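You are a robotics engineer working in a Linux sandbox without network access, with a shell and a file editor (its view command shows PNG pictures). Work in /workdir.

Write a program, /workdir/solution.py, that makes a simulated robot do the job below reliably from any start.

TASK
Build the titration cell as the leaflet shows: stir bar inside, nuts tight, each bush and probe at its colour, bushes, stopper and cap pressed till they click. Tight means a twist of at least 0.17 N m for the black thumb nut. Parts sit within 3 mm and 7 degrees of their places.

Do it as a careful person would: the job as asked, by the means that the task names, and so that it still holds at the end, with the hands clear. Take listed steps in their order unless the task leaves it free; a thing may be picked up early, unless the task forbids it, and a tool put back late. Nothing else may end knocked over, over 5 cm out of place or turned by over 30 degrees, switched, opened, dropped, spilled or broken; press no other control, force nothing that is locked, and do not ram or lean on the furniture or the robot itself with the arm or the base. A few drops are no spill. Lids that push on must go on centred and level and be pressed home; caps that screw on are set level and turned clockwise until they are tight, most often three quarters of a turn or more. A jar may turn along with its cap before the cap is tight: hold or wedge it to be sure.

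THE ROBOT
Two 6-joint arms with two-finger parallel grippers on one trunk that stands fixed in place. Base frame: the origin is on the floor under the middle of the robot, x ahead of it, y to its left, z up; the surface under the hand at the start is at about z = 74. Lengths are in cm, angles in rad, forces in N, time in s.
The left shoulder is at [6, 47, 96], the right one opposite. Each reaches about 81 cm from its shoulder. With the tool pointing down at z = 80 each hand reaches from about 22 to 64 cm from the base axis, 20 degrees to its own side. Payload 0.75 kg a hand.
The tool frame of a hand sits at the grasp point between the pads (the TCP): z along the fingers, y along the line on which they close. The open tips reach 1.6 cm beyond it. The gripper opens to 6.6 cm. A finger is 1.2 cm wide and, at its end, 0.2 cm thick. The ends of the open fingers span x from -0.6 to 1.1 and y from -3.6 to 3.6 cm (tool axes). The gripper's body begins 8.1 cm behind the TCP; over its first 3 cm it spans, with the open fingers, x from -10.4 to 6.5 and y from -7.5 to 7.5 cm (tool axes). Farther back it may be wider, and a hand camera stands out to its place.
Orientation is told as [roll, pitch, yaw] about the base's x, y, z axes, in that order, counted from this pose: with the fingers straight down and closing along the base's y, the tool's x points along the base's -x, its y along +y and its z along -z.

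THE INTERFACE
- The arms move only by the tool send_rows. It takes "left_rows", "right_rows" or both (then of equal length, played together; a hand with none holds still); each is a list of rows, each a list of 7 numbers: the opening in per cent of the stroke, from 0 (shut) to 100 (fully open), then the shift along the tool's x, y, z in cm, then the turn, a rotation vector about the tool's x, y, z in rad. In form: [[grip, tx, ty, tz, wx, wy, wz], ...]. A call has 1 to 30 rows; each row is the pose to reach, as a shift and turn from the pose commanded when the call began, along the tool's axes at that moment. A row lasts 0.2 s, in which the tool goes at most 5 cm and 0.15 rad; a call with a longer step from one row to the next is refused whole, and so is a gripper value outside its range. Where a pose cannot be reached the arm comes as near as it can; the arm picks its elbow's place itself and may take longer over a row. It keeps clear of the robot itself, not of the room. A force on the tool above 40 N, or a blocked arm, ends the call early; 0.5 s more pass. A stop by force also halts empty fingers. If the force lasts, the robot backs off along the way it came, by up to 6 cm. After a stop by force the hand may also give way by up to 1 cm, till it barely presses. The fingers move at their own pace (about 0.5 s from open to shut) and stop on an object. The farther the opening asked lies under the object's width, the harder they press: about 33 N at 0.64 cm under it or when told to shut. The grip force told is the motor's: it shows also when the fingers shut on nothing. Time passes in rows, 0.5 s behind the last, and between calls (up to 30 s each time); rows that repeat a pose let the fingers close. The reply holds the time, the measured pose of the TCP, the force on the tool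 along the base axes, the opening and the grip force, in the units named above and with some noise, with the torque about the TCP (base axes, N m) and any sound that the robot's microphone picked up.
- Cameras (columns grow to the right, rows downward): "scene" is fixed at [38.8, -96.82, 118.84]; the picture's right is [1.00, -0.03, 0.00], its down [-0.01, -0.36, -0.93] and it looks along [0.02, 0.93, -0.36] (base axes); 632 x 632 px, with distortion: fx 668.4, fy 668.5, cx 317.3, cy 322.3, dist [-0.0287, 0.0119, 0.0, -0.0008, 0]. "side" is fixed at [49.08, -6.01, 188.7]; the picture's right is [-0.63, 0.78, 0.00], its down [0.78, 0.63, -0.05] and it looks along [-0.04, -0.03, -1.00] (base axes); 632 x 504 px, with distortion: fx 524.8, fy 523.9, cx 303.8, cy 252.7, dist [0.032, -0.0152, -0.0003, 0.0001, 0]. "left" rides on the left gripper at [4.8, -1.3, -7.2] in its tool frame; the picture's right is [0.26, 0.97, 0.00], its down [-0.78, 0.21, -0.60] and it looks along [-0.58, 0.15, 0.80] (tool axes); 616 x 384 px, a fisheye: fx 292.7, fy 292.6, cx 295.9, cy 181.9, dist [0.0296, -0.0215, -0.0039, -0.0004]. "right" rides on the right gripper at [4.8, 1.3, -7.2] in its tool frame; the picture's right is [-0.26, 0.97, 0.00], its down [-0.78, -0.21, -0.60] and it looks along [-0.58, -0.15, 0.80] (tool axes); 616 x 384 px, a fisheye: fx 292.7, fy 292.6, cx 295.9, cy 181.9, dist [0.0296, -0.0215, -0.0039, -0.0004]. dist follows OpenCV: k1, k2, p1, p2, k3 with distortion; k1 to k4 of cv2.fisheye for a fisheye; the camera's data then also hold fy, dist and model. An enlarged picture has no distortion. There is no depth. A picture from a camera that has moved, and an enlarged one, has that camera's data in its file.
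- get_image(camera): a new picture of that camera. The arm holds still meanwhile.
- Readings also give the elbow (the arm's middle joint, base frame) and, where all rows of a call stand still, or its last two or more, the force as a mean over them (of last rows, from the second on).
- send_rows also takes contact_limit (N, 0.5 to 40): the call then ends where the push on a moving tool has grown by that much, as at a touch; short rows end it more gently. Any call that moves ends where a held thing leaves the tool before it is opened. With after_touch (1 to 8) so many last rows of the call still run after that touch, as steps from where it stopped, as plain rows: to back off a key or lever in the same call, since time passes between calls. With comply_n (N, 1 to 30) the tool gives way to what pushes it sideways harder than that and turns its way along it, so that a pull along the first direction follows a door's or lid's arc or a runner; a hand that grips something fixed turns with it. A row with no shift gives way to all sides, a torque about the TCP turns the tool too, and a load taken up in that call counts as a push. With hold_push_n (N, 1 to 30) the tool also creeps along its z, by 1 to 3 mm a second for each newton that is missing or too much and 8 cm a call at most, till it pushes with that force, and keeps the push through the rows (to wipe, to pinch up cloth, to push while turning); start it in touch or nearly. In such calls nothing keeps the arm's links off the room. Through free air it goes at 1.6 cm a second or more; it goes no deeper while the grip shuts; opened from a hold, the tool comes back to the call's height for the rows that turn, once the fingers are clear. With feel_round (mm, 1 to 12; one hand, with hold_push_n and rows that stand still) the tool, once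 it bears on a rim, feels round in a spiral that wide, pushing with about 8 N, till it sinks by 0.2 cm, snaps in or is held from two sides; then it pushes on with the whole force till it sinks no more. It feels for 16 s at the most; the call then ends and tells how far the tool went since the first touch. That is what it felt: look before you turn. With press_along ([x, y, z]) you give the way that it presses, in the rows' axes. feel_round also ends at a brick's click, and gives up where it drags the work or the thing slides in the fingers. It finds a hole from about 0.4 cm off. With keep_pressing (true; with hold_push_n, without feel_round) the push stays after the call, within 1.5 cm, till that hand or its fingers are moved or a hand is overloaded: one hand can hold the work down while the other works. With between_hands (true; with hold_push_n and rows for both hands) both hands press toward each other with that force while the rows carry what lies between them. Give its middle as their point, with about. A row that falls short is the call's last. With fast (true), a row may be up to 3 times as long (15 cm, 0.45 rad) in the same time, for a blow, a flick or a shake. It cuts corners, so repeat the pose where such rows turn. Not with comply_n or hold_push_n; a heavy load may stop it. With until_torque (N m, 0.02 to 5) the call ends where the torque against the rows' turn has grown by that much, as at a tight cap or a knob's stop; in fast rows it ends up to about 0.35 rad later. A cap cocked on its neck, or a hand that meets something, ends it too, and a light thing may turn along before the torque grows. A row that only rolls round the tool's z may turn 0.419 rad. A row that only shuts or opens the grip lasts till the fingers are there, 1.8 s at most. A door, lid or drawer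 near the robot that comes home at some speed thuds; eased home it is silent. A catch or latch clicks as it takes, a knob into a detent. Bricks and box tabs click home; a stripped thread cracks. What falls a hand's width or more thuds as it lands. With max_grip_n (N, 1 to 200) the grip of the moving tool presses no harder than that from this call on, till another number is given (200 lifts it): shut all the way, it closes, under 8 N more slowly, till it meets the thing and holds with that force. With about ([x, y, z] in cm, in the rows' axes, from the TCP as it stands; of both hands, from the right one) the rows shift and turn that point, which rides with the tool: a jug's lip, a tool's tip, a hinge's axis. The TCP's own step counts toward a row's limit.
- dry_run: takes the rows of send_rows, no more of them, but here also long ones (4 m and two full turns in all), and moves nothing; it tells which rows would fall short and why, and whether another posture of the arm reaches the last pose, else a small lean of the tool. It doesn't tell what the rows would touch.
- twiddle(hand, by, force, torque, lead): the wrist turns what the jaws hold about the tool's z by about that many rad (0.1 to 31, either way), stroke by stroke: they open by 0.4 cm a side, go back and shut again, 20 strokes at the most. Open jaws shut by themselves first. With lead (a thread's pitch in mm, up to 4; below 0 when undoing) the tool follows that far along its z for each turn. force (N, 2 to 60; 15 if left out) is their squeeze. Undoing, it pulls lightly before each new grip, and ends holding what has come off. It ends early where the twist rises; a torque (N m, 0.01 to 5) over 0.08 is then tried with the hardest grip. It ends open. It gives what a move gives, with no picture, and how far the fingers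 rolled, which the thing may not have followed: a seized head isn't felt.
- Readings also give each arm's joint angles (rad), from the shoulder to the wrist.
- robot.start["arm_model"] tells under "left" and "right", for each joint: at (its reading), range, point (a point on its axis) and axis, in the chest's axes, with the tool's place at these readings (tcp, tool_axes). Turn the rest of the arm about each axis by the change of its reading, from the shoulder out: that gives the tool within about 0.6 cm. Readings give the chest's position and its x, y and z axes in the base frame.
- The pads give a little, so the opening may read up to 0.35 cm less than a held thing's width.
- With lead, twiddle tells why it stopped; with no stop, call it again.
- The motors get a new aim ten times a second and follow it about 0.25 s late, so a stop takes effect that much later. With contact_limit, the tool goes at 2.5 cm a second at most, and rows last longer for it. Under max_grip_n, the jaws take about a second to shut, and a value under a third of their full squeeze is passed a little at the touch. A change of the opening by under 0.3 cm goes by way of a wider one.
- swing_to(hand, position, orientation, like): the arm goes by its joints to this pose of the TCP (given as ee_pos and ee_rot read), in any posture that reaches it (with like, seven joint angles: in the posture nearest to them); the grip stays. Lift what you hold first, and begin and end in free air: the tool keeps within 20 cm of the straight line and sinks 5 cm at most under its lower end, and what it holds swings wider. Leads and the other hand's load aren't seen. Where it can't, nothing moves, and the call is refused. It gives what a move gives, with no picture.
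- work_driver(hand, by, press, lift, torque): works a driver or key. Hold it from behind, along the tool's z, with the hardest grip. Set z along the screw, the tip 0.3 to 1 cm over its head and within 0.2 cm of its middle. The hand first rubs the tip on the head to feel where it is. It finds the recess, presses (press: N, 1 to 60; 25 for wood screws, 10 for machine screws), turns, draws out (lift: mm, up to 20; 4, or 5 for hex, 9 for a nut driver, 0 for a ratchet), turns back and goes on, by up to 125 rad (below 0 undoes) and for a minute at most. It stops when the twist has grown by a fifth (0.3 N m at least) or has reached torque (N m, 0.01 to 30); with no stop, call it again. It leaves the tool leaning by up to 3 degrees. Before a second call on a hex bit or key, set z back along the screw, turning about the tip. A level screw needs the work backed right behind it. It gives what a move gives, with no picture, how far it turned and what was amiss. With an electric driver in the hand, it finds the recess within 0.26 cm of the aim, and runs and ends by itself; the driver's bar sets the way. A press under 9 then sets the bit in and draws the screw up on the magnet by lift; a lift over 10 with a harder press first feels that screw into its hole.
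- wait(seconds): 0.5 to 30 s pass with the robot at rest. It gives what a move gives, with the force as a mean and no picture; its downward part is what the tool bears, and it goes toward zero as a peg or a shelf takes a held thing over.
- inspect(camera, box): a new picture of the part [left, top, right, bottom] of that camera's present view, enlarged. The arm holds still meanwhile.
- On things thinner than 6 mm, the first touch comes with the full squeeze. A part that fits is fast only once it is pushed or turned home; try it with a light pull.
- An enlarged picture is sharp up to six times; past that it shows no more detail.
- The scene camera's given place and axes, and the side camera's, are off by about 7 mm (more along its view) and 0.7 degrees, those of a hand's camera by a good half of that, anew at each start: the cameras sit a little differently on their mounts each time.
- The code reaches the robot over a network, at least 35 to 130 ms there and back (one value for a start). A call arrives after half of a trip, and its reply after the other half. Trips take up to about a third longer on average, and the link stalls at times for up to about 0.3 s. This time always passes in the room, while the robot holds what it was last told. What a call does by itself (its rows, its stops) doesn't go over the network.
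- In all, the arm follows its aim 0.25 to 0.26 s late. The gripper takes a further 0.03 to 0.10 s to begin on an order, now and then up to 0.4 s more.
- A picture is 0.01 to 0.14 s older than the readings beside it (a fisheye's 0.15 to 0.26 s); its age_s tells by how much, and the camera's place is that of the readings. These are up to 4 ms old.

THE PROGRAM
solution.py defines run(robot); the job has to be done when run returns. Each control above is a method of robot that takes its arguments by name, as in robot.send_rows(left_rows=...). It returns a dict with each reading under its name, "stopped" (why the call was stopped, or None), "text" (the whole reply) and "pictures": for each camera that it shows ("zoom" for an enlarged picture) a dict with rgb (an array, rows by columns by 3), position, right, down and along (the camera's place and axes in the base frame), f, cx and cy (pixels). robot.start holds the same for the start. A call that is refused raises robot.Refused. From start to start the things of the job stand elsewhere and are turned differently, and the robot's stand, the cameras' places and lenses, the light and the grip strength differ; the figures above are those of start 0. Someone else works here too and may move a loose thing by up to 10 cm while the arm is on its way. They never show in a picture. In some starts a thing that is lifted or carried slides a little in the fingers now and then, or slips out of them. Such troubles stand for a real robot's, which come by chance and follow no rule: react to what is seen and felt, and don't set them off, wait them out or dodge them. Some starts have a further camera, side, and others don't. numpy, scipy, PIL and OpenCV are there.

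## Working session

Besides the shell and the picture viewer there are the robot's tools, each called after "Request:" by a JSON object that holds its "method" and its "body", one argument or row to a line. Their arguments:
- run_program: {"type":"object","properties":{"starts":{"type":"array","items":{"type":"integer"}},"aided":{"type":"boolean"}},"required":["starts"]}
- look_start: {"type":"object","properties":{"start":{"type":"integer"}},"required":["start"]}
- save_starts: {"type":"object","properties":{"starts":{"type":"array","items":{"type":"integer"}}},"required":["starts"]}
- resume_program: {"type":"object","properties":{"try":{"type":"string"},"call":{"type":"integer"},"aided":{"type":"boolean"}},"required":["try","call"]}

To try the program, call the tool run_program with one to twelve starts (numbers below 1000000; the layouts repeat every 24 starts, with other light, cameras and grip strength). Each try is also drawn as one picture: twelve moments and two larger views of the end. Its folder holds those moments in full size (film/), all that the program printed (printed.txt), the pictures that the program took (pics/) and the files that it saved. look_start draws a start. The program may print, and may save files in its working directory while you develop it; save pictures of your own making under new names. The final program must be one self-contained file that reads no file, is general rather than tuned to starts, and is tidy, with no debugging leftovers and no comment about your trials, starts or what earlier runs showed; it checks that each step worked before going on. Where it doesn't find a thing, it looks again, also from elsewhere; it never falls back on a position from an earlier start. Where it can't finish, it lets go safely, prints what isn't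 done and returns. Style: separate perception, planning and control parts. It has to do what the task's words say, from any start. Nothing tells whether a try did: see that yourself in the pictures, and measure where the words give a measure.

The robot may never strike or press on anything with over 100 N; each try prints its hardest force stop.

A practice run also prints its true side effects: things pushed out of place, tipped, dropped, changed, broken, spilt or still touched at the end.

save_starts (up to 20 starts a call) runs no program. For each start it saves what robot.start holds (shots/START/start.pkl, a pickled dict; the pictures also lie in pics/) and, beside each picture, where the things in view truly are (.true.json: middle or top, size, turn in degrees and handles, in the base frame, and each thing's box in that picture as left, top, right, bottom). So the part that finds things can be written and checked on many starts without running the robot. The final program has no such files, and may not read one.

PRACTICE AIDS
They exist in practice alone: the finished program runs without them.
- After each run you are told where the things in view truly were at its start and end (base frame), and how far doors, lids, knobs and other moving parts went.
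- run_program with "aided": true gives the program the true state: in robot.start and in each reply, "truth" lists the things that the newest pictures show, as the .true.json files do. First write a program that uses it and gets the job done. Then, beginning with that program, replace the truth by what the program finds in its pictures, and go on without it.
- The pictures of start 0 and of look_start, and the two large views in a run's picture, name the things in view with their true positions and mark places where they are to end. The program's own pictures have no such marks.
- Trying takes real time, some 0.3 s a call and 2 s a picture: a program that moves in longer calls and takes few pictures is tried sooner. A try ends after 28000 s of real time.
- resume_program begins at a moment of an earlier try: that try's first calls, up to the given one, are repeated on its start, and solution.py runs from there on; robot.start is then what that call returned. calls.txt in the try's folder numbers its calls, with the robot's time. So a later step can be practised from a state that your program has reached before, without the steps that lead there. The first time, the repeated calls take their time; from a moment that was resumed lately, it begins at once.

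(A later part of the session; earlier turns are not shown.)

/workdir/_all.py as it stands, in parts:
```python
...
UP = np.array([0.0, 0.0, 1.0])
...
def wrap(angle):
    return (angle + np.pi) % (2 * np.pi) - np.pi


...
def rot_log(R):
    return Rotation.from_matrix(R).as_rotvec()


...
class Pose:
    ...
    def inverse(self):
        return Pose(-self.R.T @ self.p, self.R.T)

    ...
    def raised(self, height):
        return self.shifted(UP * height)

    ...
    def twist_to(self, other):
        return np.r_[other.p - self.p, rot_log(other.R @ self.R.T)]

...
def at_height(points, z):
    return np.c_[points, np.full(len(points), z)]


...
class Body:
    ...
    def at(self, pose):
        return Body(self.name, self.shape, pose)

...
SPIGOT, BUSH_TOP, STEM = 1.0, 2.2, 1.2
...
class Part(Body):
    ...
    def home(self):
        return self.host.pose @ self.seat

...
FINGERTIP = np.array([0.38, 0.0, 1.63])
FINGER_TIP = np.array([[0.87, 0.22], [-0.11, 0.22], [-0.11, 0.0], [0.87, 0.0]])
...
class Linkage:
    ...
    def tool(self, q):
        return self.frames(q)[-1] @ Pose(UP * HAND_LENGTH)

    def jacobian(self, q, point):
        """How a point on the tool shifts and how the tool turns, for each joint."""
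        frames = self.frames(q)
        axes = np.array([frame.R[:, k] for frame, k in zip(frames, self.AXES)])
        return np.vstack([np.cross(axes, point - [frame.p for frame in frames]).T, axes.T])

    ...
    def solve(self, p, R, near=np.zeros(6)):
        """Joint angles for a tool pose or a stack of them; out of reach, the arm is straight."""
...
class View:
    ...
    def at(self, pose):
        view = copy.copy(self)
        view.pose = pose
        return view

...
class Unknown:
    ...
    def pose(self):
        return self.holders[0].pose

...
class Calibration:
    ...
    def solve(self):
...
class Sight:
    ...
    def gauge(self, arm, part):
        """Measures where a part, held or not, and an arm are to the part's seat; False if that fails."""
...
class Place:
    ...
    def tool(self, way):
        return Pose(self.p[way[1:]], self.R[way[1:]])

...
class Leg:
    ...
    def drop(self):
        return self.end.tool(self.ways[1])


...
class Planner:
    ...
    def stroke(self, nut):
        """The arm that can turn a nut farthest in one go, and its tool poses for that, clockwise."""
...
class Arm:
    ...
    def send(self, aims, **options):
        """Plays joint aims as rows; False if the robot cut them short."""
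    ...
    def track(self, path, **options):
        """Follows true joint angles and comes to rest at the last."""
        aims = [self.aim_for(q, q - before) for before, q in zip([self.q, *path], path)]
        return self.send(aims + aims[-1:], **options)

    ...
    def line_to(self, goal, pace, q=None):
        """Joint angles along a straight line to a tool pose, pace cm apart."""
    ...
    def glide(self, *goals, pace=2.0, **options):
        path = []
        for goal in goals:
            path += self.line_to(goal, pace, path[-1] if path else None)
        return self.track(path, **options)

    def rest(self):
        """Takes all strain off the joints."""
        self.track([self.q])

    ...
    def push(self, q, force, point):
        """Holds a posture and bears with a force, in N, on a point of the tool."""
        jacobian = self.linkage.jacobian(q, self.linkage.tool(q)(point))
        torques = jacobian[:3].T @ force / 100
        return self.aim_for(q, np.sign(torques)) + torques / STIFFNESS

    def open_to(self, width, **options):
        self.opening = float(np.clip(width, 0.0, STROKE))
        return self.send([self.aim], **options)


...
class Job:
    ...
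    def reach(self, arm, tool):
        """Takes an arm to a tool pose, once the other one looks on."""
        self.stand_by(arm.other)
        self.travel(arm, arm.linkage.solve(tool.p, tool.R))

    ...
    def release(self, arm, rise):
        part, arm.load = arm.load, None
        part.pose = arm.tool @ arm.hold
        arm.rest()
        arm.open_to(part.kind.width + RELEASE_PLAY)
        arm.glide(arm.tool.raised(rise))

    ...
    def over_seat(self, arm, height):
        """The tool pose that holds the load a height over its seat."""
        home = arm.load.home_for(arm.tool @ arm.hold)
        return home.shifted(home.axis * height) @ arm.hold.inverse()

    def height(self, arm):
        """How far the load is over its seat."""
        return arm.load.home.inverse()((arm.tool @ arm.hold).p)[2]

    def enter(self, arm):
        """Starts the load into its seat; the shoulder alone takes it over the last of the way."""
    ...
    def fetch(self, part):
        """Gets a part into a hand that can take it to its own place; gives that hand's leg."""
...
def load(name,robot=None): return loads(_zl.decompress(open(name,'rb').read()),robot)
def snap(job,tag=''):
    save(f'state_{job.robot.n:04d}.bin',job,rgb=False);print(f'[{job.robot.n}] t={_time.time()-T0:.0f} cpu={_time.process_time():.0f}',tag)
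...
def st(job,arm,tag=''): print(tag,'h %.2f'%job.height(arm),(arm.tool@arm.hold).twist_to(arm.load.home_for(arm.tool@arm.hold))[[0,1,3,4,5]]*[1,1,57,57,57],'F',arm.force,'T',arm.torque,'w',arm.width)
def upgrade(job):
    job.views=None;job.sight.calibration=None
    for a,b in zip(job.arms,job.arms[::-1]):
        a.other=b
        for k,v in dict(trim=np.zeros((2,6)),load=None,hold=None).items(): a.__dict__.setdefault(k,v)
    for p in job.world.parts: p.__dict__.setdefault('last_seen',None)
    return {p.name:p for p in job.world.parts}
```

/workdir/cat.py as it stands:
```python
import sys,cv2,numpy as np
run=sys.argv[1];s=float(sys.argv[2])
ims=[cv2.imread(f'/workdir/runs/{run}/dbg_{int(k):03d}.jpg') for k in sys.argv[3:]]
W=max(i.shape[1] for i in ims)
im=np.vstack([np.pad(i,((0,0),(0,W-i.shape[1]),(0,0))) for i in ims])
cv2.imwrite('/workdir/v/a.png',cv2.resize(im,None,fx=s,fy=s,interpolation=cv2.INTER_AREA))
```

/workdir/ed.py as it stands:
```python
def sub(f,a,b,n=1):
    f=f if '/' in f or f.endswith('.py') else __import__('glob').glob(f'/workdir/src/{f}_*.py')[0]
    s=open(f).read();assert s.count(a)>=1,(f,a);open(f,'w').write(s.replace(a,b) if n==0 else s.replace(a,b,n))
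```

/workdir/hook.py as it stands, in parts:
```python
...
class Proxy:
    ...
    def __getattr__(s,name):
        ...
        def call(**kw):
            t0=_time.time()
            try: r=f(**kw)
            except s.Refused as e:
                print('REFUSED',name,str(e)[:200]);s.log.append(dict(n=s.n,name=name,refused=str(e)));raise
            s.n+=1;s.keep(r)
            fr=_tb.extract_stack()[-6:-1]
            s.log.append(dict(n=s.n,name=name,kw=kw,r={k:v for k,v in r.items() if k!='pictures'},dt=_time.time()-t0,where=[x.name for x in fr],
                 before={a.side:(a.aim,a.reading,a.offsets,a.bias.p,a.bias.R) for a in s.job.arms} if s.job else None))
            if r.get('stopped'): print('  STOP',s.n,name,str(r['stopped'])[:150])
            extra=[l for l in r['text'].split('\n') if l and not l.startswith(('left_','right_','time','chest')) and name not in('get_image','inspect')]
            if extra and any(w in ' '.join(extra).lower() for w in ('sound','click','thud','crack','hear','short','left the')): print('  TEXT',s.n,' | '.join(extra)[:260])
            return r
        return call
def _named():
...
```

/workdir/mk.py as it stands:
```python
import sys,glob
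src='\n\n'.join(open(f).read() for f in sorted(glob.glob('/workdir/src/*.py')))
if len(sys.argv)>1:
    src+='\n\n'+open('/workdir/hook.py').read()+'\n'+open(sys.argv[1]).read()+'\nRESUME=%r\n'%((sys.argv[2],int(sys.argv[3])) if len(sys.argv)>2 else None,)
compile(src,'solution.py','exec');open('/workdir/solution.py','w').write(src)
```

```bash
cd /workdir; export OMP_NUM_THREADS=1; grep "Tz" runs/016_start2/printed.txt | cut -c1-140 | sed -n '1,30p' | awk 'NR%3==0'; cat > x/nut.py <<'E'
STATE='/workdir/v/009_start2.bin'
VERBOSE={'grip'}
def truth_of(job,part,arm):
    job.robot.get_image(camera='scene')
    T=[t for t in job.robot.last_truth if 'nut' in t['name']]
    t=min(T,key=lambda t:np.linalg.norm(np.array(t['centre'])-part.home.p));return t['yaw'],t['centre'][2],t['tilt']
def dec(arm):
    J=arm.linkage.jacobian(arm.q,arm.tool.p);return np.linalg.solve(J[3:,3:],arm.torque)
def main(job):
    P=upgrade(job);lid=P['lid'];leg=job.fetch(lid);arm=leg.arm
    job.reach(arm,(leg.end.pose@arm.hold.inverse()).raised(leg.end.rise-0.4))
    job.sight.gauge(arm,lid)
    if not job.enter(arm): return
    arm.glide(job.over_seat(arm,-0.3),pace=0.5)
    job.release(arm,2.5);job.sight.gauge(arm,lid);lid.fitted=True;print(lid.home.twist_to(lid.pose))
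    snap(job)
    nut=P['right thumb nut'];leg=job.fetch(nut);arm=leg.arm
    job.reach(arm,(leg.end.pose@arm.hold.inverse()).raised(leg.end.rise-0.4))
    job.sight.gauge(arm,nut);st(job,arm)
    job.enter(arm)
    job.release(arm,2.5)
    arm,T=job.planner.stroke(nut);arc=0.12*(len(T)-1);m=len(T)//2;print(arm.side,arc,np.degrees(np.pi-T[0].tilt))
    job.reach(arm,T[m].raised(3));job.sight.gauge(arm,nut);h=nut.home.inverse()(nut.pose.p)[2];print('h',h,truth_of(job,nut,arm))
    arm.opening=3.5;arm.glide(*[t.raised(h) for t in T[m::-1]]);last=None
    for k in range(40):
        arm.open_to(0,max_grip_n=6);w=arm.width
        ok=arm.glide(*[t.raised(h) for t in T[1:]],until_torque=0.05)
        h=max(0,h-0.1*arc/6.283)
        print(k,ok,'h %.2f'%h,arm.torque,dec(arm),arm.force,w,arm.width)
        arm.open_to(3.5)
        if not ok:
            arm.glide(arm.tool.raised(3));job.reach(arm,T[0].raised(3));arm.glide(T[0].raised(h))
        else: arm.glide(*[t.raised(h) for t in T[-2::-1]])
        if h<0.12 or k<2:
            y=truth_of(job,nut,arm);print('   ',y)
            if last is not None and abs(wrap(np.radians(y[0]-last)))<0.3: break
            last=y[0]
    snap(job)
    for g in (6,9,12,16,20,26,200,200):
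        arm.glide(*[t.raised(0) for t in T[1:m-2]])
        arm.open_to(0,max_grip_n=g)
        for a,b in((m-2,m),(m,m+2),(m+2,m+4)):
            ok=arm.glide(*[t.raised(0) for t in T[a:b]],max_grip_n=g)
            print(g,ok,arm.torque,dec(arm),arm.force,arm.width,job.robot.log[-1]['r'][arm.side+'_gripper_force'])
        arm.open_to(3.5)
        arm.glide(arm.tool.raised(3));print('   ',truth_of(job,nut,arm));job.reach(arm,T[0].raised(3));arm.glide(T[0].raised(0))
E
python3 mk.py x/nut.py 009_start2 60
```

```text
2 12 h 0.54 [ 0.01  0.1  -0.04] [-0.05  0.01 -0.08] lag 7 Tz -0.08 [-0.24 -0.11  0.22] q6 -3 2.37 10.3
5 12 h 0.46 [-0.06  0.    0.  ] [ 0.03  0.08 -0.04] lag 10 Tz 0.03 [ 0.03 -0.25  0.17] q6 6 2.44 9.3
8 12 h 0.37 [-0.04 -0.03  0.06] [ 0.06  0.08 -0.01] lag 10 Tz -0.06 [-0.22 -0.16  0.23] q6 3 2.43 9.6
11 12 h 0.27 [-0.05 -0.06  0.03] [ 0.03  0.11 -0.05] lag 12 Tz -0.04 [-0.23 -0.19  0.23] q6 4 2.42 9.6
14 12 h 0.18 [ 0.06 -0.01  0.11] [0.06 0.03 0.09] lag 12 Tz 0.02 [ 0.03 -0.27  0.2 ] q6 9 2.36 9.3
17 12 h 0.08 [-0.12 -0.06  0.1 ] [0.07 0.14 0.06] lag 14 Tz -0.01 [-0.29 -0.17  0.19] q6 9 2.37 10.0
20 12 h 0.00 [-0.07 -0.   -0.07] [ 0.05  0.11 -0.11] lag -2 Tz -0.12 [-0.02 -0.16  0.29] q6 19 2.42 11.0
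```

Request:
{"method": "resume_program", "body": {
  "try": "009_start2",
  "call": 60,
  "aided": true
}}

```text
start 2: the program ran to its end; ended at 587 s after 258 calls; force stops 0; side effects: none; picture: runs/018_start2/film.png
truly, at the start (base frame, cm): long stir bar middle [41.6, -7.5, 74.5], turned -49.0 degrees; cell lid middle [63.1, 16.3, 75.5], turned 89.0 degrees; blue electrode middle [63.1, -24.2, 79.8], turned -122.0 degrees; yellow temperature probe middle [60.2, -19.5, 79.4], turned -122.0 degrees; red dosing tip middle [57.5, -23.7, 79.6], turned -122.0 degrees; green gas frit middle [65.7, -20.0, 79.4], turned -122.0 degrees; orange drying tube middle [60.5, -28.5, 81.3], turned -122.0 degrees; black thumb nut middle [34.4, 22.6, 74.7], turned 132.0 degrees; black thumb nut middle [38.7, 10.5, 74.7], turned 145.0 degrees; blue port bush middle [46.5, 21.1, 75.1], turned 108.0 degrees; yellow port bush middle [44.6, 10.4, 75.1], turned 136.0 degrees; red port bush middle [41.1, -16.2, 75.1], turned -6.0 degrees; green port bush middle [49.0, -24.7, 75.1], turned -84.0 degrees; orange port bush middle [39.6, 3.6, 75.1], turned 149.0 degrees; orange drying tube cap middle [46.1, -29.0, 74.6], turned 64.0 degrees; purple stopper middle [48.9, -18.4, 75.5], turned 54.0 degrees
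truly, at the end (base frame, cm): long stir bar middle [41.6, -7.5, 74.5], turned -49.0 degrees; cell lid middle [53.0, -4.9, 85.5], turned -90.0 degrees; blue electrode middle [63.1, -24.2, 79.8], turned -122.0 degrees; yellow temperature probe middle [60.2, -19.5, 79.4], turned -122.0 degrees; red dosing tip middle [57.5, -23.7, 79.6], turned -122.0 degrees; green gas frit middle [65.7, -20.0, 79.4], turned -122.0 degrees; orange drying tube middle [60.5, -28.5, 81.3], turned -122.0 degrees; black thumb nut middle [54.4, -12.8, 85.7], turned -1.0 degrees; black thumb nut middle [38.7, 10.5, 74.7], turned 145.0 degrees; blue port bush middle [46.5, 21.1, 75.1], turned 108.0 degrees; yellow port bush middle [44.6, 10.4, 75.1], turned 136.0 degrees; red port bush middle [41.1, -16.2, 75.1], turned -6.0 degrees; green port bush middle [49.0, -24.7, 75.1], turned -84.0 degrees; orange port bush middle [39.6, 3.6, 75.1], turned 149.0 degrees; orange drying tube cap middle [46.1, -29.0, 74.6], turned 64.0 degrees; purple stopper middle [48.9, -18.4, 75.5], turned 54.0 degrees
-16.   -0.6] 2.44 2.44
    (165.0, 85.8, 0)
  STOP 206 send_rows stopped in row 21 (right hand): the torque grew by the amount asked; the commanded pose is now the measured one
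13 False h 0.00 [-0.31  0.16 -0.1 ] [-0.14  0.34  0.05] [5.5 4.4 1.2] 2.4 2.43
    (34.0, 85.7, 0)
  STOP 215 send_rows stopped in row 4 (right hand): the torque grew by the amount asked; the commanded pose is now the measured one
14 False h 0.00 [ 0.14 -0.18 -0.06] [ 0.04 -0.23  0.  ] [-17.4 -10.4  -0.2] 2.42 2.46
    (34.0, 85.7, 0)
[222] t=412 cpu=20 
6 True [-0.02  0.36  0.09] [ 0.23  0.31 -0.14] [19.1 12.8  0. ] 2.46 6.1
6 True [ 0.31 -0.15  0.03] [ 0.18 -0.31 -0.06] [-15.  -11.6  -0.6] 2.44 6.4
6 True [ 0.35 -0.15  0.09] [ 0.21 -0.34 -0.1 ] [-14.4 -11.9  -0.3] 2.44 4.7
    (33.0, 85.7, 0)
9 True [-0.04  0.37  0.11] [ 0.22  0.33 -0.16] [17.8 11.9 -0.7] 2.42 8.5
9 True [0.06 0.15 0.06] [ 0.17  0.08 -0.11] [-10.6  -6.6   2.9] 2.43 9.3
9 True [ 0.3  -0.13  0.12] [ 0.19 -0.3  -0.13] [-14.6 -11.8  -0.7] 2.37 7.5
    (32.0, 85.7, 0)
12 True [-0.12 -0.02  0.1 ] [-0.09  0.05 -0.08] [13.4 11.3 -0.6] 2.4 10.0
12 True [0.03 0.22 0.09] [ 0.2   0.16 -0.15] [-10.2  -5.9   0.7] 2.43 11.0
12 True [0.06 0.12 0.07] [ 0.15  0.05 -0.11] [-8.6 -5.9  2.2] 2.38 9.7
    (29.0, 85.7, 0)
16 True [-0.02  0.21  0.16] [ 0.16  0.19 -0.2 ] [16.  11.3 -0.2] 2.38 15.4
16 True [ 0.32 -0.15  0.2 ] [ 0.24 -0.32 -0.25] [-15.8 -11.2  -0.2] 2.43 14.9
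16 True [ 0.28 -0.12  0.14] [ 0.19 -0.28 -0.16] [-11.5  -8.1   0.2] 2.43 15.7
    (20.0, 85.7, 0)
20 True [-0.08  0.35  0.14] [ 0.18  0.34 -0.18] [18.9 13.6 -0.4] 2.4 17.4
20 True [ 0.11 -0.23  0.23] [ 0.01 -0.26 -0.23] [-14.8 -10.7   0.7] 2.39 19.5
20 True [ 0.37 -0.13  0.28] [ 0.29 -0.36 -0.32] [-15.4 -10.8   0. ] 2.39 20.3
    (12.0, 85.7, 0)
26 True [-0.03  0.32  0.36] [ 0.27  0.29 -0.43] [17.  11.7  0.2] 2.36 25.9
26 True [ 0.3  -0.12  0.17] [ 0.23 -0.28 -0.22] [-15.7 -11.1  -0.1] 2.4 26.9
26 True [ 0.36 -0.16  0.39] [ 0.29 -0.39 -0.43] [-15.6 -11.8  -0.4] 2.36 25.6
    (4.0, 85.7, 0)
200 True [ 0.43 -0.03  0.45] [ 0.51 -0.25 -0.6 ] [9.6 5.3 0.5] 2.34 33.4
200 True [0.17 0.21 0.26] [ 0.36  0.06 -0.36] [-10.5  -8.    0.5] 2.39 33.2
200 True [0.34 0.08 0.35] [ 0.43 -0.19 -0.44] [-8.9 -6.2  0.2] 2.36 33.1
    (1.0, 85.7, 0)
200 True [0.08 0.38 0.43] [ 0.43  0.28 -0.54] [18.7 13.1  0.3] 2.36 33.5
200 True [0.19 0.14 0.29] [ 0.34 -0.01 -0.38] [-14.5 -11.1   0.4] 2.39 33.5
200 True [ 0.29 -0.13  0.34] [ 0.24 -0.32 -0.37] [-15.4 -11.1   1. ] 2.32 32.9
    (-1.0, 85.7, 0)
```

```bash
cd /workdir; head -32 runs/018_start2/printed.txt | cut -c1-150
```

```text
  spot#1 lid 0.99
   grip 1.74 [ 0.156  0.017 -0.018 -0.003  0.004  0.001]
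  spot#2 lid 1.0
   grip 1.7 [ 0.055  0.016  0.029 -0.001  0.004  0.007]
  gauge#3 lid [0.99 0.85]
  gauge#4 lid [0.99 0.8 ]
[ 0.06 -0.05  0.02  0.   -0.   -0.  ]
[101] t=75 cpu=10 
  spot#5 right thumb nut 0.89
   grip 2.4 [-0.044 -0.038  0.069  0.004  0.004  0.003]
  spot#6 right thumb nut 0.85
   grip 2.33 [-0.088  0.128  0.082 -0.009 -0.007  0.001]
  gauge#7 right thumb nut [0.86 0.91]
 h 1.99 [ 0.05  0.16  0.66  0.29 -0.  ] F [2.4 1.8 3.8] T [-0.24  0.18  0.07] w 2.33
right 2.88 14.999999999999982
  gauge#8 right thumb nut [0.88 0.95]
h 0.610330302509908 (132.0, 86.3, 0)
0 True h 0.56 [ 0.3  -0.17  0.14] [ 0.12 -0.35 -0.05] [-18.3 -14.6  -0.2] 2.38 2.38
    (-32.0, 86.3, 0)
1 True h 0.52 [ 0.27 -0.12  0.12] [ 0.13 -0.29 -0.04] [-17.9 -15.4   0.3] 2.48 2.48
    (165.0, 86.3, 0)
2 True h 0.47 [ 0.15 -0.13  0.08] [ 0.03 -0.21 -0.03] [-8.6 -8.  -0.4] 2.41 2.38
3 True h 0.43 [ 0.32 -0.17  0.11] [ 0.14 -0.35 -0.02] [-18.3 -15.    0. ] 2.48 2.41
4 True h 0.38 [ 0.32 -0.14  0.05] [ 0.16 -0.31  0.04] [-18.3 -15.1   0.8] 2.44 2.44
5 True h 0.34 [ 0.38 -0.2   0.1 ] [ 0.16 -0.41  0.01] [-18.2 -15.1  -0.1] 2.36 2.36
6 True h 0.29 [ 0.13 -0.3   0.06] [-0.09 -0.32  0.02] [-17.9 -15.    0.2] 2.45 2.45
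7 True h 0.24 [ 0.36 -0.17  0.13] [ 0.17 -0.38 -0.03] [-18.2 -16.2   0.1] 2.37 2.37
8 True h 0.20 [ 0.16 -0.37  0.11] [-0.11 -0.4  -0.01] [-19.6 -14.8   0.2] 2.44 2.44
9 True h 0.15 [ 0.26 -0.06  0.12] [ 0.16 -0.24 -0.06] [-7.3 -5.5 -1.5] 2.36 2.36
10 True h 0.11 [ 0.32 -0.12  0.12] [ 0.17 -0.32 -0.04] [-18.  -15.2   0.4] 2.44 2.45
    (135.0, 85.8, 0)
11 True h 0.06 [ 0.29 -0.24  0.08] [ 0.07 -0.38  0.02] [-18.3 -16.   -0.6] 2.41 2.41
```

```bash
cd /workdir; export OMP_NUM_THREADS=1; cat > x/bush.py <<'E'
VERBOSE={'grip','enter'}
def truth_of(job,part):
    job.robot.get_image(camera='scene')
    t=min(job.robot.last_truth,key=lambda t:np.linalg.norm(np.array(t['centre'])-part.at(part.home).middle));return t['name'],t['centre'],t['tilt']
def main(job):
    P={p.name:p for p in job.world.parts}
    for name in ('blue bush','orange bush','stopper','orange probe','cap','blue probe'):
        part=P[name];leg=job.fetch(part);arm=leg.arm;print(name,arm.side,np.degrees(np.pi-leg.drop.tilt))
        job.reach(arm,(leg.end.pose@arm.hold.inverse()).raised(leg.end.rise-0.4))
        job.sight.gauge(arm,part);st(job,arm)
        print('entered',job.enter(arm))
        h=job.height(arm)
        while h>0.4:
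            h=max(0,h-1.5);arm.glide(job.over_seat(arm,h),pace=0.5);st(job,arm,'down')
        q=arm.line_to(job.over_seat(arm,0),9)[-1]
        for f in (2,5,8,12,16,20,25) if part.kind.clicks else (2,4):
            aim=arm.push(q,-UP*f,arm.hold.p);ok=arm.send([(aim+arm.aim)/2,aim,aim],max_grip_n=200);st(job,arm,f'push {f}')
            if 'click' in arm.text: print(arm.text[-300:])
            if not ok or 'click' in arm.text: break
        job.release(arm,max(2.5,leg.end.rise if not part.kind.clicks else 0));job.sight.gauge(arm,part);print('  at',part.home.twist_to(part.pose)[:5],truth_of(job,part));part.fitted=True
        snap(job)
E
python3 mk.py x/bush.py 018_start2 101
```

```text
(no output)
```

Request:
{"method": "resume_program", "body": {
  "try": "018_start2",
  "call": 101,
  "aided": true
}}

```text
start 2: the program ran to its end; ended at 319 s after 144 calls; force stops 3, the hardest at 40 N; side effects: none; picture: runs/019_start2/film.png
truly, at the start (base frame, cm): long stir bar middle [41.6, -7.5, 74.5], turned -49.0 degrees; cell lid middle [63.1, 16.3, 75.5], turned 89.0 degrees; blue electrode middle [63.1, -24.2, 79.8], turned -122.0 degrees; yellow temperature probe middle [60.2, -19.5, 79.4], turned -122.0 degrees; red dosing tip middle [57.5, -23.7, 79.6], turned -122.0 degrees; green gas frit middle [65.7, -20.0, 79.4], turned -122.0 degrees; orange drying tube middle [60.5, -28.5, 81.3], turned -122.0 degrees; black thumb nut middle [34.4, 22.6, 74.7], turned 132.0 degrees; black thumb nut middle [38.7, 10.5, 74.7], turned 145.0 degrees; blue port bush middle [46.5, 21.1, 75.1], turned 108.0 degrees; yellow port bush middle [44.6, 10.4, 75.1], turned 136.0 degrees; red port bush middle [41.1, -16.2, 75.1], turned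 -6.0 degrees; green port bush middle [49.0, -24.7, 75.1], turned -84.0 degrees; orange port bush middle [39.6, 3.6, 75.1], turned 149.0 degrees; orange drying tube cap middle [46.1, -29.0, 74.6], turned 64.0 degrees; purple stopper middle [48.9, -18.4, 75.5], turned 54.0 degrees
truly, at the end (base frame, cm): long stir bar middle [41.6, -7.5, 74.5], turned -49.0 degrees; cell lid middle [52.9, -5.1, 85.5], turned -90.0 degrees; blue electrode middle [63.1, -24.2, 79.8], turned -122.0 degrees; yellow temperature probe middle [60.2, -19.5, 79.4], turned -122.0 degrees; red dosing tip middle [57.5, -23.7, 79.6], turned -122.0 degrees; green gas frit middle [65.7, -20.0, 79.4], turned -122.0 degrees; orange drying tube middle [53.9, -1.9, 86.8], turned -175.0 degrees; black thumb nut middle [34.4, 22.6, 74.7], turned 132.0 degrees; black thumb nut middle [38.7, 10.5, 74.7], turned 145.0 degrees; blue port bush middle [56.2, -5.1, 85.1], turned 118.0 degrees; yellow port bush middle [44.6, 10.4, 75.1], turned 136.0 degrees; red port bush middle [41.1, -16.2, 75.1], turned -6.0 degrees; green port bush middle [49.0, -24.7, 75.1], turned -84.0 degrees; orange port bush middle [53.9, -2.0, 85.2], turned 128.0 degrees; orange drying tube cap middle [46.1, -29.0, 74.6], turned 64.0 degrees; purple stopper middle [53.0, -5.1, 87.2], turned 51.0 degrees
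ops so far: 3, the hardest at 40 N | stopped in row 3 (right hand): the force on the tool passed its limit at 40 N (the readings are from after the stop); the commanded pose is n
push 25 h 0.06 [-0.01 -0.06 -1.01 -0.74 -0.  ] F [7.5 8.1 1.4] T [-0.19  0.23 -0.05] w 1.49
  TEXT 213 right joints allow a turn about the tool's z of: [2.269, -3.665] | heard: snap | stops so far: 3, the hardest at 40 N
  TEXT 214 right joints allow a turn about the tool's z of: [2.269, -3.665] | heard: pop | stops so far: 3, the hardest at 40 N
  gauge#10 stopper [0.81 0.95]
  at [ 0.06 -0.03 -0.09 -0.01 -0.01] ('purple stopper', [53.0, -5.1, 87.2], 0)
[218] t=199 cpu=21 
  spot#11 orange probe 0.91
   grip 1.43 [ 0.124 -0.027 -0.13  -0.003  0.012 -0.003]
orange probe right 35.13310161891302
  gauge#12 orange probe [0.78 0.88]
 h 3.00 [0.08 0.28 1.51 1.66 0.01] F [ 7.8 10.1  4.1] T [-0.08  0.27 -0.12] w 1.43
  enter h 3.06 [ 0.07 -0.06 -0.31  0.41 -0.  ] F [1.9 3.7 4.4] T [-0.15  0.24 -0.13] w 1.43
  enter h 2.44 [0.06 0.06 0.12 0.05 0.  ] F [-10.2 -11.4   0.7] T [-0.1   0.22 -0.1 ] w 1.43
entered True
down h 0.61 [ 0.08 -0.02  0.2  -0.18  0.  ] F [0.  1.2 3. ] T [-0.13  0.28 -0.12] w 1.43
down h 0.01 [ 0.08 -0.05  0.01 -0.19 -0.  ] F [19.5 23.4  0.2] T [-0.15  0.24 -0.11] w 1.43
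  TEXT 238 right joints allow a turn about the tool's z of: [2.094, -3.84] | heard: snap | stops so far: 3, the hardest at 40 N
push 2 h -0.11 [ 0.07  0.08  0.19 -0.1   0.  ] F [-6.1 -7.4  5.5] T [ 0.24 -0.09  0.07] w 1.43
push 4 h -0.11 [ 0.07  0.08  0.29 -0.17  0.  ] F [ -9.1 -10.5   8.1] T [ 0.01 -0.28  0.07] w 1.43
  TEXT 241 right joints allow a turn about the tool's z of: [2.094, -3.84] | heard: pop | stops so far: 3, the hardest at 40 N
  gauge#13 orange probe [0.85 0.87]
  at [-0.06  0.03 -0.01 -0.   -0.  ] ('orange drying tube', [53.9, -1.9, 86.8], 0)
[245] t=236 cpu=25 
solution.py:1527: RuntimeWarning: invalid value encountered in arccos
  cost = (1.5 * (np.arccos(-R[:, 2, 2]) - 0.5) ** 2 + 0.3 * excess(3.0, height.min(1))
Traceback (most recent call last):
  File "solution.py", line 2009, in run
    try: main(job)
         ~~~~^^^^^
  File "solution.py", line 2046, in main
    part=P[name];leg=job.fetch(part);arm=leg.arm;print(name,arm.side,np.degrees(np.pi-leg.drop.tilt))
                     ~~~~~~~~~^^^^^^
  File "solution.py", line 1936, in fetch
    raise Trouble(f"there is no way to bring the {part.name} to its place")
<run_path>.Trouble: there is no way to bring the cap to its place
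```

```bash
cd /workdir; head -62 runs/019_start2/printed.txt | cut -c1-170; python3 - <<'E'
import pickle
L=pickle.load(open('runs/019_start2/log.pkl','rb'))
for e in L:
    if 'heard' in e['r']['text']: print(e['n'],{k:v for k,v in e['r'].items() if not k.startswith(('left','right','text','truth','chest'))},[l for l in e['r']['text'].split('\n') if 'heard' in l])
E
```

```text
  spot#1 blue bush 0.92
   grip 1.78 [ 0.057  0.014 -0.026 -0.     0.008 -0.007]
  spot#2 blue bush 0.83
   grip 1.81 [ 0.262 -0.027 -0.033  0.002  0.01  -0.002]
blue bush right 28.147690607166776
  gauge#3 blue bush [0.83 0.38]
 h 1.78 [-0.08  0.11  0.13 -0.2   0.  ] F [2.7 1.9 4. ] T [-0.25  0.2   0.01] w 1.77
  enter h 1.03 [-0.02 -0.03 -0.13  0.72  0.  ] F [2.7 2.1 5.4] T [-0.07  0.33  0.01] w 1.77
  enter h 0.33 [ 0.09 -0.1  -0.3  -0.01 -0.  ] F [-15.8 -11.   -0.2] T [ 0.1  -0.33 -0.05] w 1.77
entered True
  TEXT 136 right joints allow a turn about the tool's z of: [3.142, -2.793] | heard: snap
push 2 h 0.01 [ 0.1  -0.08  0.06  0.02  0.  ] F [4.4 4.3 5.6] T [-0.1   0.28 -0.01] w 1.77
push 5 h -0.04 [ 0.05 -0.13 -0.03  0.22  0.  ] F [-1.2  0.4  5.2] T [ 0.24 -0.3  -0.05] w 1.77
push 8 h -0.05 [ 0.05 -0.13  0.16  0.21  0.  ] F [-3.1 -2.2  9.1] T [ 0.22 -0.3  -0.03] w 1.77
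push 12 h -0.05 [ 0.05 -0.12  0.26  0.15  0.  ] F [-1.3 -0.1 13.9] T [ 0.23 -0.18 -0.01] w 1.77
push 16 h -0.06 [ 0.03 -0.12  0.33  0.26  0.  ] F [16.7 14.3 22.2] T [-0.25  0.13  0.02] w 1.77
push 20 h -0.15 [ 0.08 -0.07  0.56  0.23  0.  ] F [ 1.4  2.4 21.7] T [ 0.24 -0.4  -0.03] w 1.77
  STOP 142 send_rows stopped in row 3 (right hand): the force on the tool passed its limit at 40 N (the readings are from after the stop); the commanded pose is now the m
push 25 h -0.18 [ 0.08 -0.08  0.41  0.12  0.  ] F [5.9 5.1 1.6] T [-0.32  0.24  0.05] w 1.77
  gauge#4 blue bush [0.88 0.98]
  at [-0.02 -0.   -0.01 -0.    0.01] ('blue port bush', [56.3, -5.1, 85.1], 0)
[148] t=112 cpu=13 
  spot#5 orange bush 0.89
   grip 1.85 [ 0.052  0.099 -0.037 -0.008 -0.003 -0.   ]
orange bush right 28.13165202305747
  gauge#6 orange bush [0.76 0.97]
 h 1.84 [-0.1   0.22 -0.32 -0.11 -0.  ] F [2.4 3.7 4.4] T [-0.28  0.15  0.07] w 1.83
  enter h 0.72 [ 0.05 -0.03 -0.84 -0.37 -0.  ] F [1.5 2.3 5.1] T [-0.28  0.16  0.08] w 1.83
  enter h 0.15 [-0.01  0.05  0.06 -0.14  0.  ] F [-11.2 -10.3   1. ] T [0.03 0.19 0.03] w 1.83
entered True
  TEXT 171 right joints allow a turn about the tool's z of: [3.316, -2.618] | heard: snap | stops so far: 1, the hardest at 40 N
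push 2 h 0.03 [-0.04  0.01  0.   -0.07 -0.  ] F [13.6 11.1 12.2] T [-0.12  0.35  0.04] w 1.82
  TEXT 172 right joints allow a turn about the tool's z of: [3.316, -2.618] | heard: pop | stops so far: 1, the hardest at 40 N
push 5 h 0.03 [-0.03  0.   -0.04 -0.06 -0.  ] F [13.9 11.9 13. ] T [0.01 0.36 0.03] w 1.83
  TEXT 173 right joints allow a turn about the tool's z of: [3.316, -2.618] | heard: snap | stops so far: 1, the hardest at 40 N
push 8 h 0.03 [-0.02  0.02 -0.02  0.09  0.  ] F [-3.5 -4.  13.5] T [ 0.33 -0.02 -0.02] w 1.82
push 12 h 0.03 [ 0.    0.04  0.03 -0.05  0.  ] F [-7.1 -4.2 16.4] T [ 0.24 -0.33 -0.11] w 1.82
  TEXT 175 right joints allow a turn about the tool's z of: [3.316, -2.618] | heard: pop | stops so far: 1, the hardest at 40 N
push 16 h 0.02 [ 0.02  0.1   0.26 -0.07  0.  ] F [-4.4 -3.4 18.5] T [ 0.51 -0.19 -0.13] w 1.82
  TEXT 176 right joints allow a turn about the tool's z of: [3.316, -2.618] | heard: snap | stops so far: 1, the hardest at 40 N
push 20 h 0.00 [0.01 0.09 0.35 0.08 0.  ] F [11.9 11.2 26. ] T [0.42 0.14 0.  ] w 1.82
  STOP 177 send_rows stopped in row 3 (right hand): the force on the tool passed its limit at 40 N (the readings are from after the stop); the commanded pose is now the m
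  TEXT 177 right joints allow a turn about the tool's z of: [3.316, -2.618] | heard: pop | stops so far: 2, the hardest at 40 N | stopped in row 3 (right hand): the force
push 25 h 0.06 [-0.03  0.    0.08  0.22  0.  ] F [13.8 12.2  2.5] T [-0.28  0.18  0.07] w 1.83
  gauge#7 orange bush [0.9  0.96]
  at [ 0.02  0.    0.12  0.   -0.  ] ('orange port bush', [54.0, -2.0, 85.2], 0)
[183] t=156 cpu=17 
  spot#8 stopper 0.67
   grip 1.49 [ 0.024  0.025 -0.012 -0.    -0.008 -0.001]
stopper right 28.13165202305747
  gauge#9 stopper [0.8  0.96]
 h 2.04 [-0.01  0.01  0.11 -0.17  0.  ] F [2.4 3.4 4.4] T [-0.14  0.27 -0.09] w 1.49
  enter h 1.16 [-0.05 -0.06 -0.94  0.02 -0.  ] F [-3.7 -2.8  3.2] T [ 0.11 -0.08  0.03] w 1.49
  enter h 0.42 [-0.03  0.01 -0.18  0.01 -0.  ] F [-6.2 -6.7  2.2] T [-0.01  0.2  -0.05] w 1.49
entered True
down h 0.06 [-0.09 -0.07 -0.23  0.34 -0.  ] F [-0.6 -1.9  3.6] T [ 0.29 -0.1   0.06] w 1.49
  TEXT 206 right joints allow a turn about the tool's z of: [2.269, -3.665] | heard: snap | stops so far: 2, the hardest at 40 N
push 2 h 0.05 [-0.07 -0.04 -0.14  0.34 -0.  ] F [11.4 12.8  9.4] T [-0.18  0.28 -0.13] w 1.49
push 5 h 0.04 [-0.01 -0.   -0.15  0.05 -0.  ] F [-2.  -1.4  9.9] T [ 0.06 -0.19  0.11] w 1.49
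push 8 h 0.04 [ 0.   -0.   -0.16 -0.07 -0.  ] F [ 8.5  8.1 13.9] T [-0.21  0.04  0.03] w 1.49
push 12 h 0.04 [ 0.01  0.01 -0.29 -0.29 -0.  ] F [-3.  -4.7 14. ] T [ 0.17 -0.59  0.15] w 1.49
push 16 h 0.03 [ 0.01 -0.   -0.48 -0.52 -0.  ] F [16.5 15.5 23.7] T [-0.44 -0.16 -0.05] w 1.49
136 {'stopped': None, 'time': 184.2, 'heard': 'snap'} ['heard: snap']
171 {'stopped': None, 'time': 229.3, 'heard': 'snap', 'stops so far': '1, the hardest at 40 N'} ['heard: snap']
172 {'stopped': None, 'time': 230.5, 'heard': 'pop', 'stops so far': '1, the hardest at 40 N'} ['heard: pop']
173 {'stopped': None, 'time': 231.8, 'heard': 'snap', 'stops so far': '1, the hardest at 40 N'} ['heard: snap']
175 {'stopped': None, 'time': 234.3, 'heard': 'pop', 'stops so far': '1, the hardest at 40 N'} ['heard: pop']
176 {'stopped': None, 'time': 235.6, 'heard': 'snap', 'stops so far': '1, the hardest at 40 N'} ['heard: snap']
177 {'stopped': 'stopped in row 3 (right hand): the force on the tool passed its limit at 40 N (the readings are from after the stop); the commanded pose is now the measured one', 'time': 236.7, 'heard': 'pop', 'stops so far': '2, the hardest at 40 N', 'stopped in row 3 (right hand)': 'the force on the tool passed its limit at 40 N (the readings are from after the stop); the commanded pose is now the measured one'} ['heard: pop']
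206 {'stopped': None, 'time': 271.7, 'heard': 'snap', 'stops so far': '2, the hardest at 40 N'} ['heard: snap']
212 {'stopped': 'stopped in row 3 (right hand): the force on the tool passed its limit at 40 N (the readings are from after the stop); the commanded pose is now the measured one', 'time': 279.5, 'heard': 'pop', 'stops so far': '3, the hardest at 40 N', 'stopped in row 3 (right hand)': 'the force on the tool passed its limit at 40 N (the readings are from after the stop); the commanded pose is now the measured one'} ['heard: pop']
213 {'stopped': None, 'time': 280.5, 'heard': 'snap', 'stops so far': '3, the hardest at 40 N'} ['heard: snap']
214 {'stopped': None, 'time': 281.9, 'heard': 'pop', 'stops so far': '3, the hardest at 40 N'} ['heard: pop']
238 {'stopped': None, 'time': 311.9, 'heard': 'snap', 'stops so far': '3, the hardest at 40 N'} ['heard: snap']
241 {'stopped': None, 'time': 316.1, 'heard': 'pop', 'stops so far': '3, the hardest at 40 N'} ['heard: pop']
```

```bash
cd /workdir; export OMP_NUM_THREADS=1; python3 - <<'E'
from ed import sub
sub('hook.py',"""            extra=[l for l in r['text'].split('\\n') if l and not l.startswith(('left_','right_','time','chest')) and name not in('get_image','inspect')]
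            if extra and any(w in ' '.join(extra).lower() for w in ('sound','click','thud','crack','hear','short','left the')): print('  TEXT',s.n,' | '.join(extra)[:260])
""","""            if r.get('heard'): print('  HEARD',s.n,r['heard'],name,[x.name for x in fr][-4:])
            if 'short' in r['text']: print('  TEXT',s.n,[l[:200] for l in r['text'].split('\\n') if 'short' in l])
""")
sub('hook.py',"str(r['stopped'])[:150]","str(r['stopped'])[:90]")
sub('f',"np.arccos(-R[:, 2, 2])","np.arccos(np.minimum(-R[:, 2, 2], 1.0))")
E
cat > x/bush.py <<'E'
VERBOSE={'grip'}
def heard(job): return job.robot.log[-1]['r'].get('heard') or ''
def press(job,arm,q=None):
    q=arm.line_to(job.over_seat(arm,0),9)[-1] if q is None else q
    for f in (0.1,1.5,3,5,8,12):
        aim=arm.push(q,-UP*f,arm.hold.p);ok=arm.send([(aim+arm.aim)/2,aim,aim]);st(job,arm,f'push {f}')
        if heard(job).endswith('snap') or not ok: return
def main(job):
    P={p.name:p for p in job.world.parts}
    for name in ('orange bush','green bush'):
        part=P[name];leg=job.fetch(part);arm=leg.arm;print(name,arm.side,np.degrees(np.pi-leg.drop.tilt))
        job.reach(arm,(leg.end.pose@arm.hold.inverse()).raised(leg.end.rise-0.4))
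        job.sight.gauge(arm,part)
        print('entered',job.enter(arm));st(job,arm)
        press(job,arm)
        print('wait');job.robot.wait(seconds=3)
        print('rest');arm.rest();job.robot.wait(seconds=2)
        for k in range(2):
            print('open');arm.open_to(2.8);arm.rest();print('shut');arm.open_to(0);job.robot.wait(seconds=1)
        R=arm.tool.R;side=R[:,1];fore=np.cross(side,UP)
        for nm,d in (('y',side),('x',fore),('-y',-side),('up',UP)):
            arm.open_to(2.8);arm.rest();arm.open_to(0);q=arm.q
            popped=False
            for f in (2,5,8,12,16):
                aim=arm.push(q,d*f,arm.hold.p);ok=arm.send([(aim+arm.aim)/2,aim,aim]);st(job,arm,f'  {nm} {f}')
                if 'pop' in heard(job) or not ok: popped=True;break
            arm.track([q]);arm.rest()
            if popped: press(job,arm,q)
        job.release(arm,2.5);job.sight.gauge(arm,part);print('  at',part.home.twist_to(part.pose)[:5]);part.fitted=True
        snap(job)
E
python3 mk.py x/bush.py 018_start2 101
```

```text
(no output)
```

Request:
{"method": "resume_program", "body": {
  "try": "018_start2",
  "call": 101
}}

```text
start 2: the program ran to its end; ended at 202 s after 39 calls; force stops 0; side effects: tc orange bush is still touched; picture: runs/020_start2/film.png
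truly, at the start (base frame, cm): long stir bar middle [41.6, -7.5, 74.5], turned -49.0 degrees; cell lid middle [63.1, 16.3, 75.5], turned 89.0 degrees; blue electrode middle [63.1, -24.2, 79.8], turned -122.0 degrees; yellow temperature probe middle [60.2, -19.5, 79.4], turned -122.0 degrees; red dosing tip middle [57.5, -23.7, 79.6], turned -122.0 degrees; green gas frit middle [65.7, -20.0, 79.4], turned -122.0 degrees; orange drying tube middle [60.5, -28.5, 81.3], turned -122.0 degrees; black thumb nut middle [34.4, 22.6, 74.7], turned 132.0 degrees; black thumb nut middle [38.7, 10.5, 74.7], turned 145.0 degrees; blue port bush middle [46.5, 21.1, 75.1], turned 108.0 degrees; yellow port bush middle [44.6, 10.4, 75.1], turned 136.0 degrees; red port bush middle [41.1, -16.2, 75.1], turned -6.0 degrees; green port bush middle [49.0, -24.7, 75.1], turned -84.0 degrees; orange port bush middle [39.6, 3.6, 75.1], turned 149.0 degrees; orange drying tube cap middle [46.1, -29.0, 74.6], turned 64.0 degrees; purple stopper middle [48.9, -18.4, 75.5], turned 54.0 degrees
truly, at the end (base frame, cm): long stir bar middle [41.6, -7.5, 74.5], turned -49.0 degrees; cell lid middle [52.9, -5.0, 85.5], turned -90.0 degrees; blue electrode middle [63.1, -24.2, 79.8], turned -122.0 degrees; yellow temperature probe middle [60.2, -19.5, 79.4], turned -122.0 degrees; red dosing tip middle [57.5, -23.7, 79.6], turned -122.0 degrees; green gas frit middle [65.7, -20.0, 79.4], turned -122.0 degrees; orange drying tube middle [60.5, -28.5, 81.3], turned -122.0 degrees; black thumb nut middle [34.4, 22.6, 74.7], turned 132.0 degrees; black thumb nut middle [38.7, 10.5, 74.7], turned 145.0 degrees; blue port bush middle [46.5, 21.1, 75.1], turned 108.0 degrees; yellow port bush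 middle [44.6, 10.4, 75.1], turned 136.0 degrees; red port bush middle [41.1, -16.2, 75.1], turned -6.0 degrees; green port bush middle [49.0, -24.7, 75.1], turned -84.0 degrees; orange port bush middle [53.9, -1.8, 85.1], turned 148.0 degrees; orange drying tube cap middle [46.1, -29.0, 74.6], turned 64.0 degrees; purple stopper middle [48.9, -18.4, 75.5], turned 54.0 degrees
  spot#1 orange bush 0.89
   grip 1.85 [ 0.099  0.102  0.011 -0.008 -0.002 -0.   ]
orange bush right 28.13165202305747
  gauge#2 orange bush [0.68 0.42]
entered True
 h 0.36 [ 0.06 -0.23 -0.27  0.29 -0.  ] F [3.  4.  5.5] T [-0.27  0.13  0.08] w 1.85
  HEARD 122 snap send_rows ['run', 'main', 'press', 'send']
push 0.1 h 0.25 [ 0.08 -0.24 -0.22  0.41 -0.  ] F [6.6 6.6 5.7] T [-0.29  0.   -0.01] w 1.85
wait
rest
open
shut
open
shut
  y 2 h 0.02 [ 0.21 -0.12 -0.2  -0.14 -0.  ] F [ -7.6 -11.    2.3] T [ 0.1  -0.54 -0.06] w 1.86
  y 5 h 0.03 [ 0.22 -0.14 -0.49 -0.34 -0.  ] F [12.8  0.   4.7] T [-0.26 -0.58 -0.03] w 1.86
  y 8 h 0.06 [ 0.26 -0.16 -0.94 -0.78 -0.  ] F [11.7 -7.7  4.5] T [-0.6  -0.47  0.1 ] w 1.86
  STOP 140 send_rows stopped in row 3 (right hand): the arm was blocked; the commanded pose is now the measured
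Traceback (most recent call last):
  File "solution.py", line 2009, in run
    try: main(job)
         ~~~~^^^^^
  File "solution.py", line 2063, in main
    aim=arm.push(q,d*f,arm.hold.p);ok=arm.send([(aim+arm.aim)/2,aim,aim]);st(job,arm,f'  {nm} {f}')
                                      ~~~~~~~~^^^^^^^^^^^^^^^^^^^^^^^^^^^
  File "solution.py", line 1710, in send
    raise Trouble(reply["stopped"])
<run_path>.Trouble: stopped in row 3 (right hand): the arm was blocked; the commanded pose is now the measured one
```

```bash
cd /workdir; cut -c1-150 runs/020_start2/printed.txt | head -70
```

```text
  spot#1 orange bush 0.89
   grip 1.85 [ 0.099  0.102  0.011 -0.008 -0.002 -0.   ]
orange bush right 28.13165202305747
  gauge#2 orange bush [0.68 0.42]
entered True
 h 0.36 [ 0.06 -0.23 -0.27  0.29 -0.  ] F [3.  4.  5.5] T [-0.27  0.13  0.08] w 1.85
  HEARD 122 snap send_rows ['run', 'main', 'press', 'send']
push 0.1 h 0.25 [ 0.08 -0.24 -0.22  0.41 -0.  ] F [6.6 6.6 5.7] T [-0.29  0.   -0.01] w 1.85
wait
rest
open
shut
open
shut
  y 2 h 0.02 [ 0.21 -0.12 -0.2  -0.14 -0.  ] F [ -7.6 -11.    2.3] T [ 0.1  -0.54 -0.06] w 1.86
  y 5 h 0.03 [ 0.22 -0.14 -0.49 -0.34 -0.  ] F [12.8  0.   4.7] T [-0.26 -0.58 -0.03] w 1.86
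  y 8 h 0.06 [ 0.26 -0.16 -0.94 -0.78 -0.  ] F [11.7 -7.7  4.5] T [-0.6  -0.47  0.1 ] w 1.86
  STOP 140 send_rows stopped in row 3 (right hand): the arm was blocked; the commanded pose is now the measured
Traceback (most recent call last):
  File "solution.py", line 2009, in run
    try: main(job)
         ~~~~^^^^^
  File "solution.py", line 2063, in main
    aim=arm.push(q,d*f,arm.hold.p);ok=arm.send([(aim+arm.aim)/2,aim,aim]);st(job,arm,f'  {nm} {f}')
                                      ~~~~~~~~^^^^^^^^^^^^^^^^^^^^^^^^^^^
  File "solution.py", line 1710, in send
    raise Trouble(reply["stopped"])
<run_path>.Trouble: stopped in row 3 (right hand): the arm was blocked; the commanded pose is now the measured one
```

```bash
cd /workdir; export OMP_NUM_THREADS=1; cat > t26.py <<'E'
from dev import *
for n,z in((148,SPIGOT),(183,SPIGOT),(218,STEM),(245,3.2)):
    j=load(f'runs/019_start2/state_{n:04d}.bin');a=j.arms[1]
    tips=a.hold.inverse()(at_height(FINGER_TIP+[0,0.9],FINGERTIP[2]));print(n,tips[:,2].min()-z,a.bias.p,rot_log(a.bias.R))
E
python3 t26.py; python3 cat.py 019_start2 0.8 3 6
```

```text
148 0.29912325559297837 [ 0.28 -0.02 -0.21] [-0. -0. -0.]
183 -0.031522207790036116 [ 0.26 -0.11 -0.22] [-0.   -0.   -0.01]
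218 -0.007311317489389513 [ 0.36 -0.11 -0.33] [-0. -0. -0.]
245 2.3491022563661517 [ 0.12  0.11 -0.08] [-0. -0. -0.]
```

View /workdir/v/a.png

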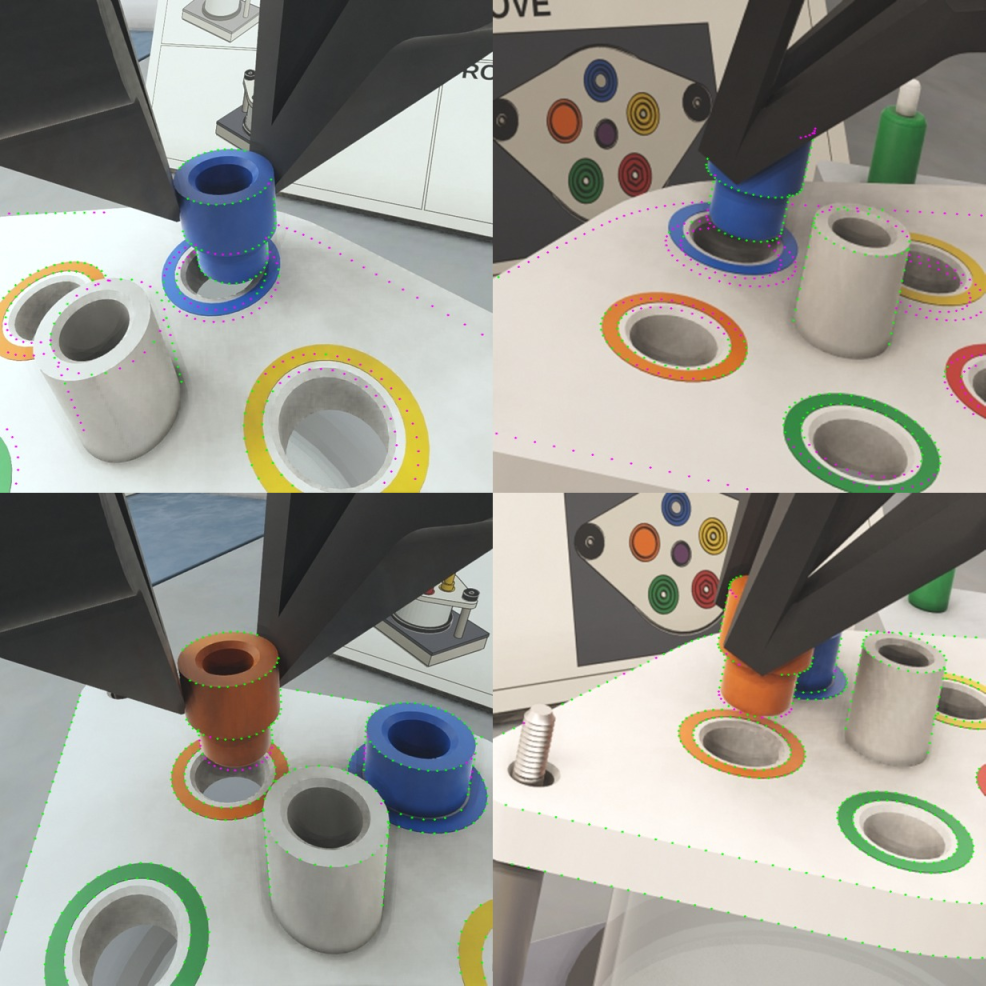

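```bash
cd /workdir; export OMP_NUM_THREADS=1; ls runs/020_start2/ runs/020_start2/film runs/020_start2/pics | head -60; python3 - <<'E'
import cv2,numpy as np
a=cv2.imread('runs/020_start2/dbg_002.jpg');b=cv2.imread('runs/018_start2/dbg_004.jpg')
cv2.imwrite('v/a.png',cv2.resize(np.vstack([a,b]),None,fx=0.7,fy=0.7,interpolation=cv2.INTER_AREA))
E
sed -n 85,104p runs/018_start2/calls.txt | cut -c1-120
```

```text
runs/020_start2/:
calls.txt
dbg_001.jpg
dbg_002.jpg
film
film.png
log.pkl
pics
printed.txt
solution.py

runs/020_start2/film:
00_130s.png
01_146s.png
02_146s.png
03_155s.png
04_166s.png
05_166s.png
06_178s.png
07_178s.png
08_189s.png
09_201s.png
10_201s.png
11_202s.png

runs/020_start2/pics:
125_zoom.json
125_zoom.png
132_zoom.json
132_zoom.png
142_zoom.json
142_zoom.png
143_zoom.json
143_zoom.png
85 114.6 s inspect
86 114.7 s inspect
87 116.7 s send_rows
88 117.7 s send_rows
89 118.8 s send_rows
90 119.9 s send_rows
91 120.9 s send_rows
92 122.0 s send_rows
93 123.0 s send_rows
94 124.5 s send_rows
95 125.8 s send_rows
96 127.2 s send_rows
97 128.4 s send_rows
98 129.9 s send_rows
99 131.2 s send_rows
100 131.3 s inspect
101 131.5 s inspect
102 133.9 s send_rows
103 136.1 s swing_to
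104 138.6 s send_rows
```

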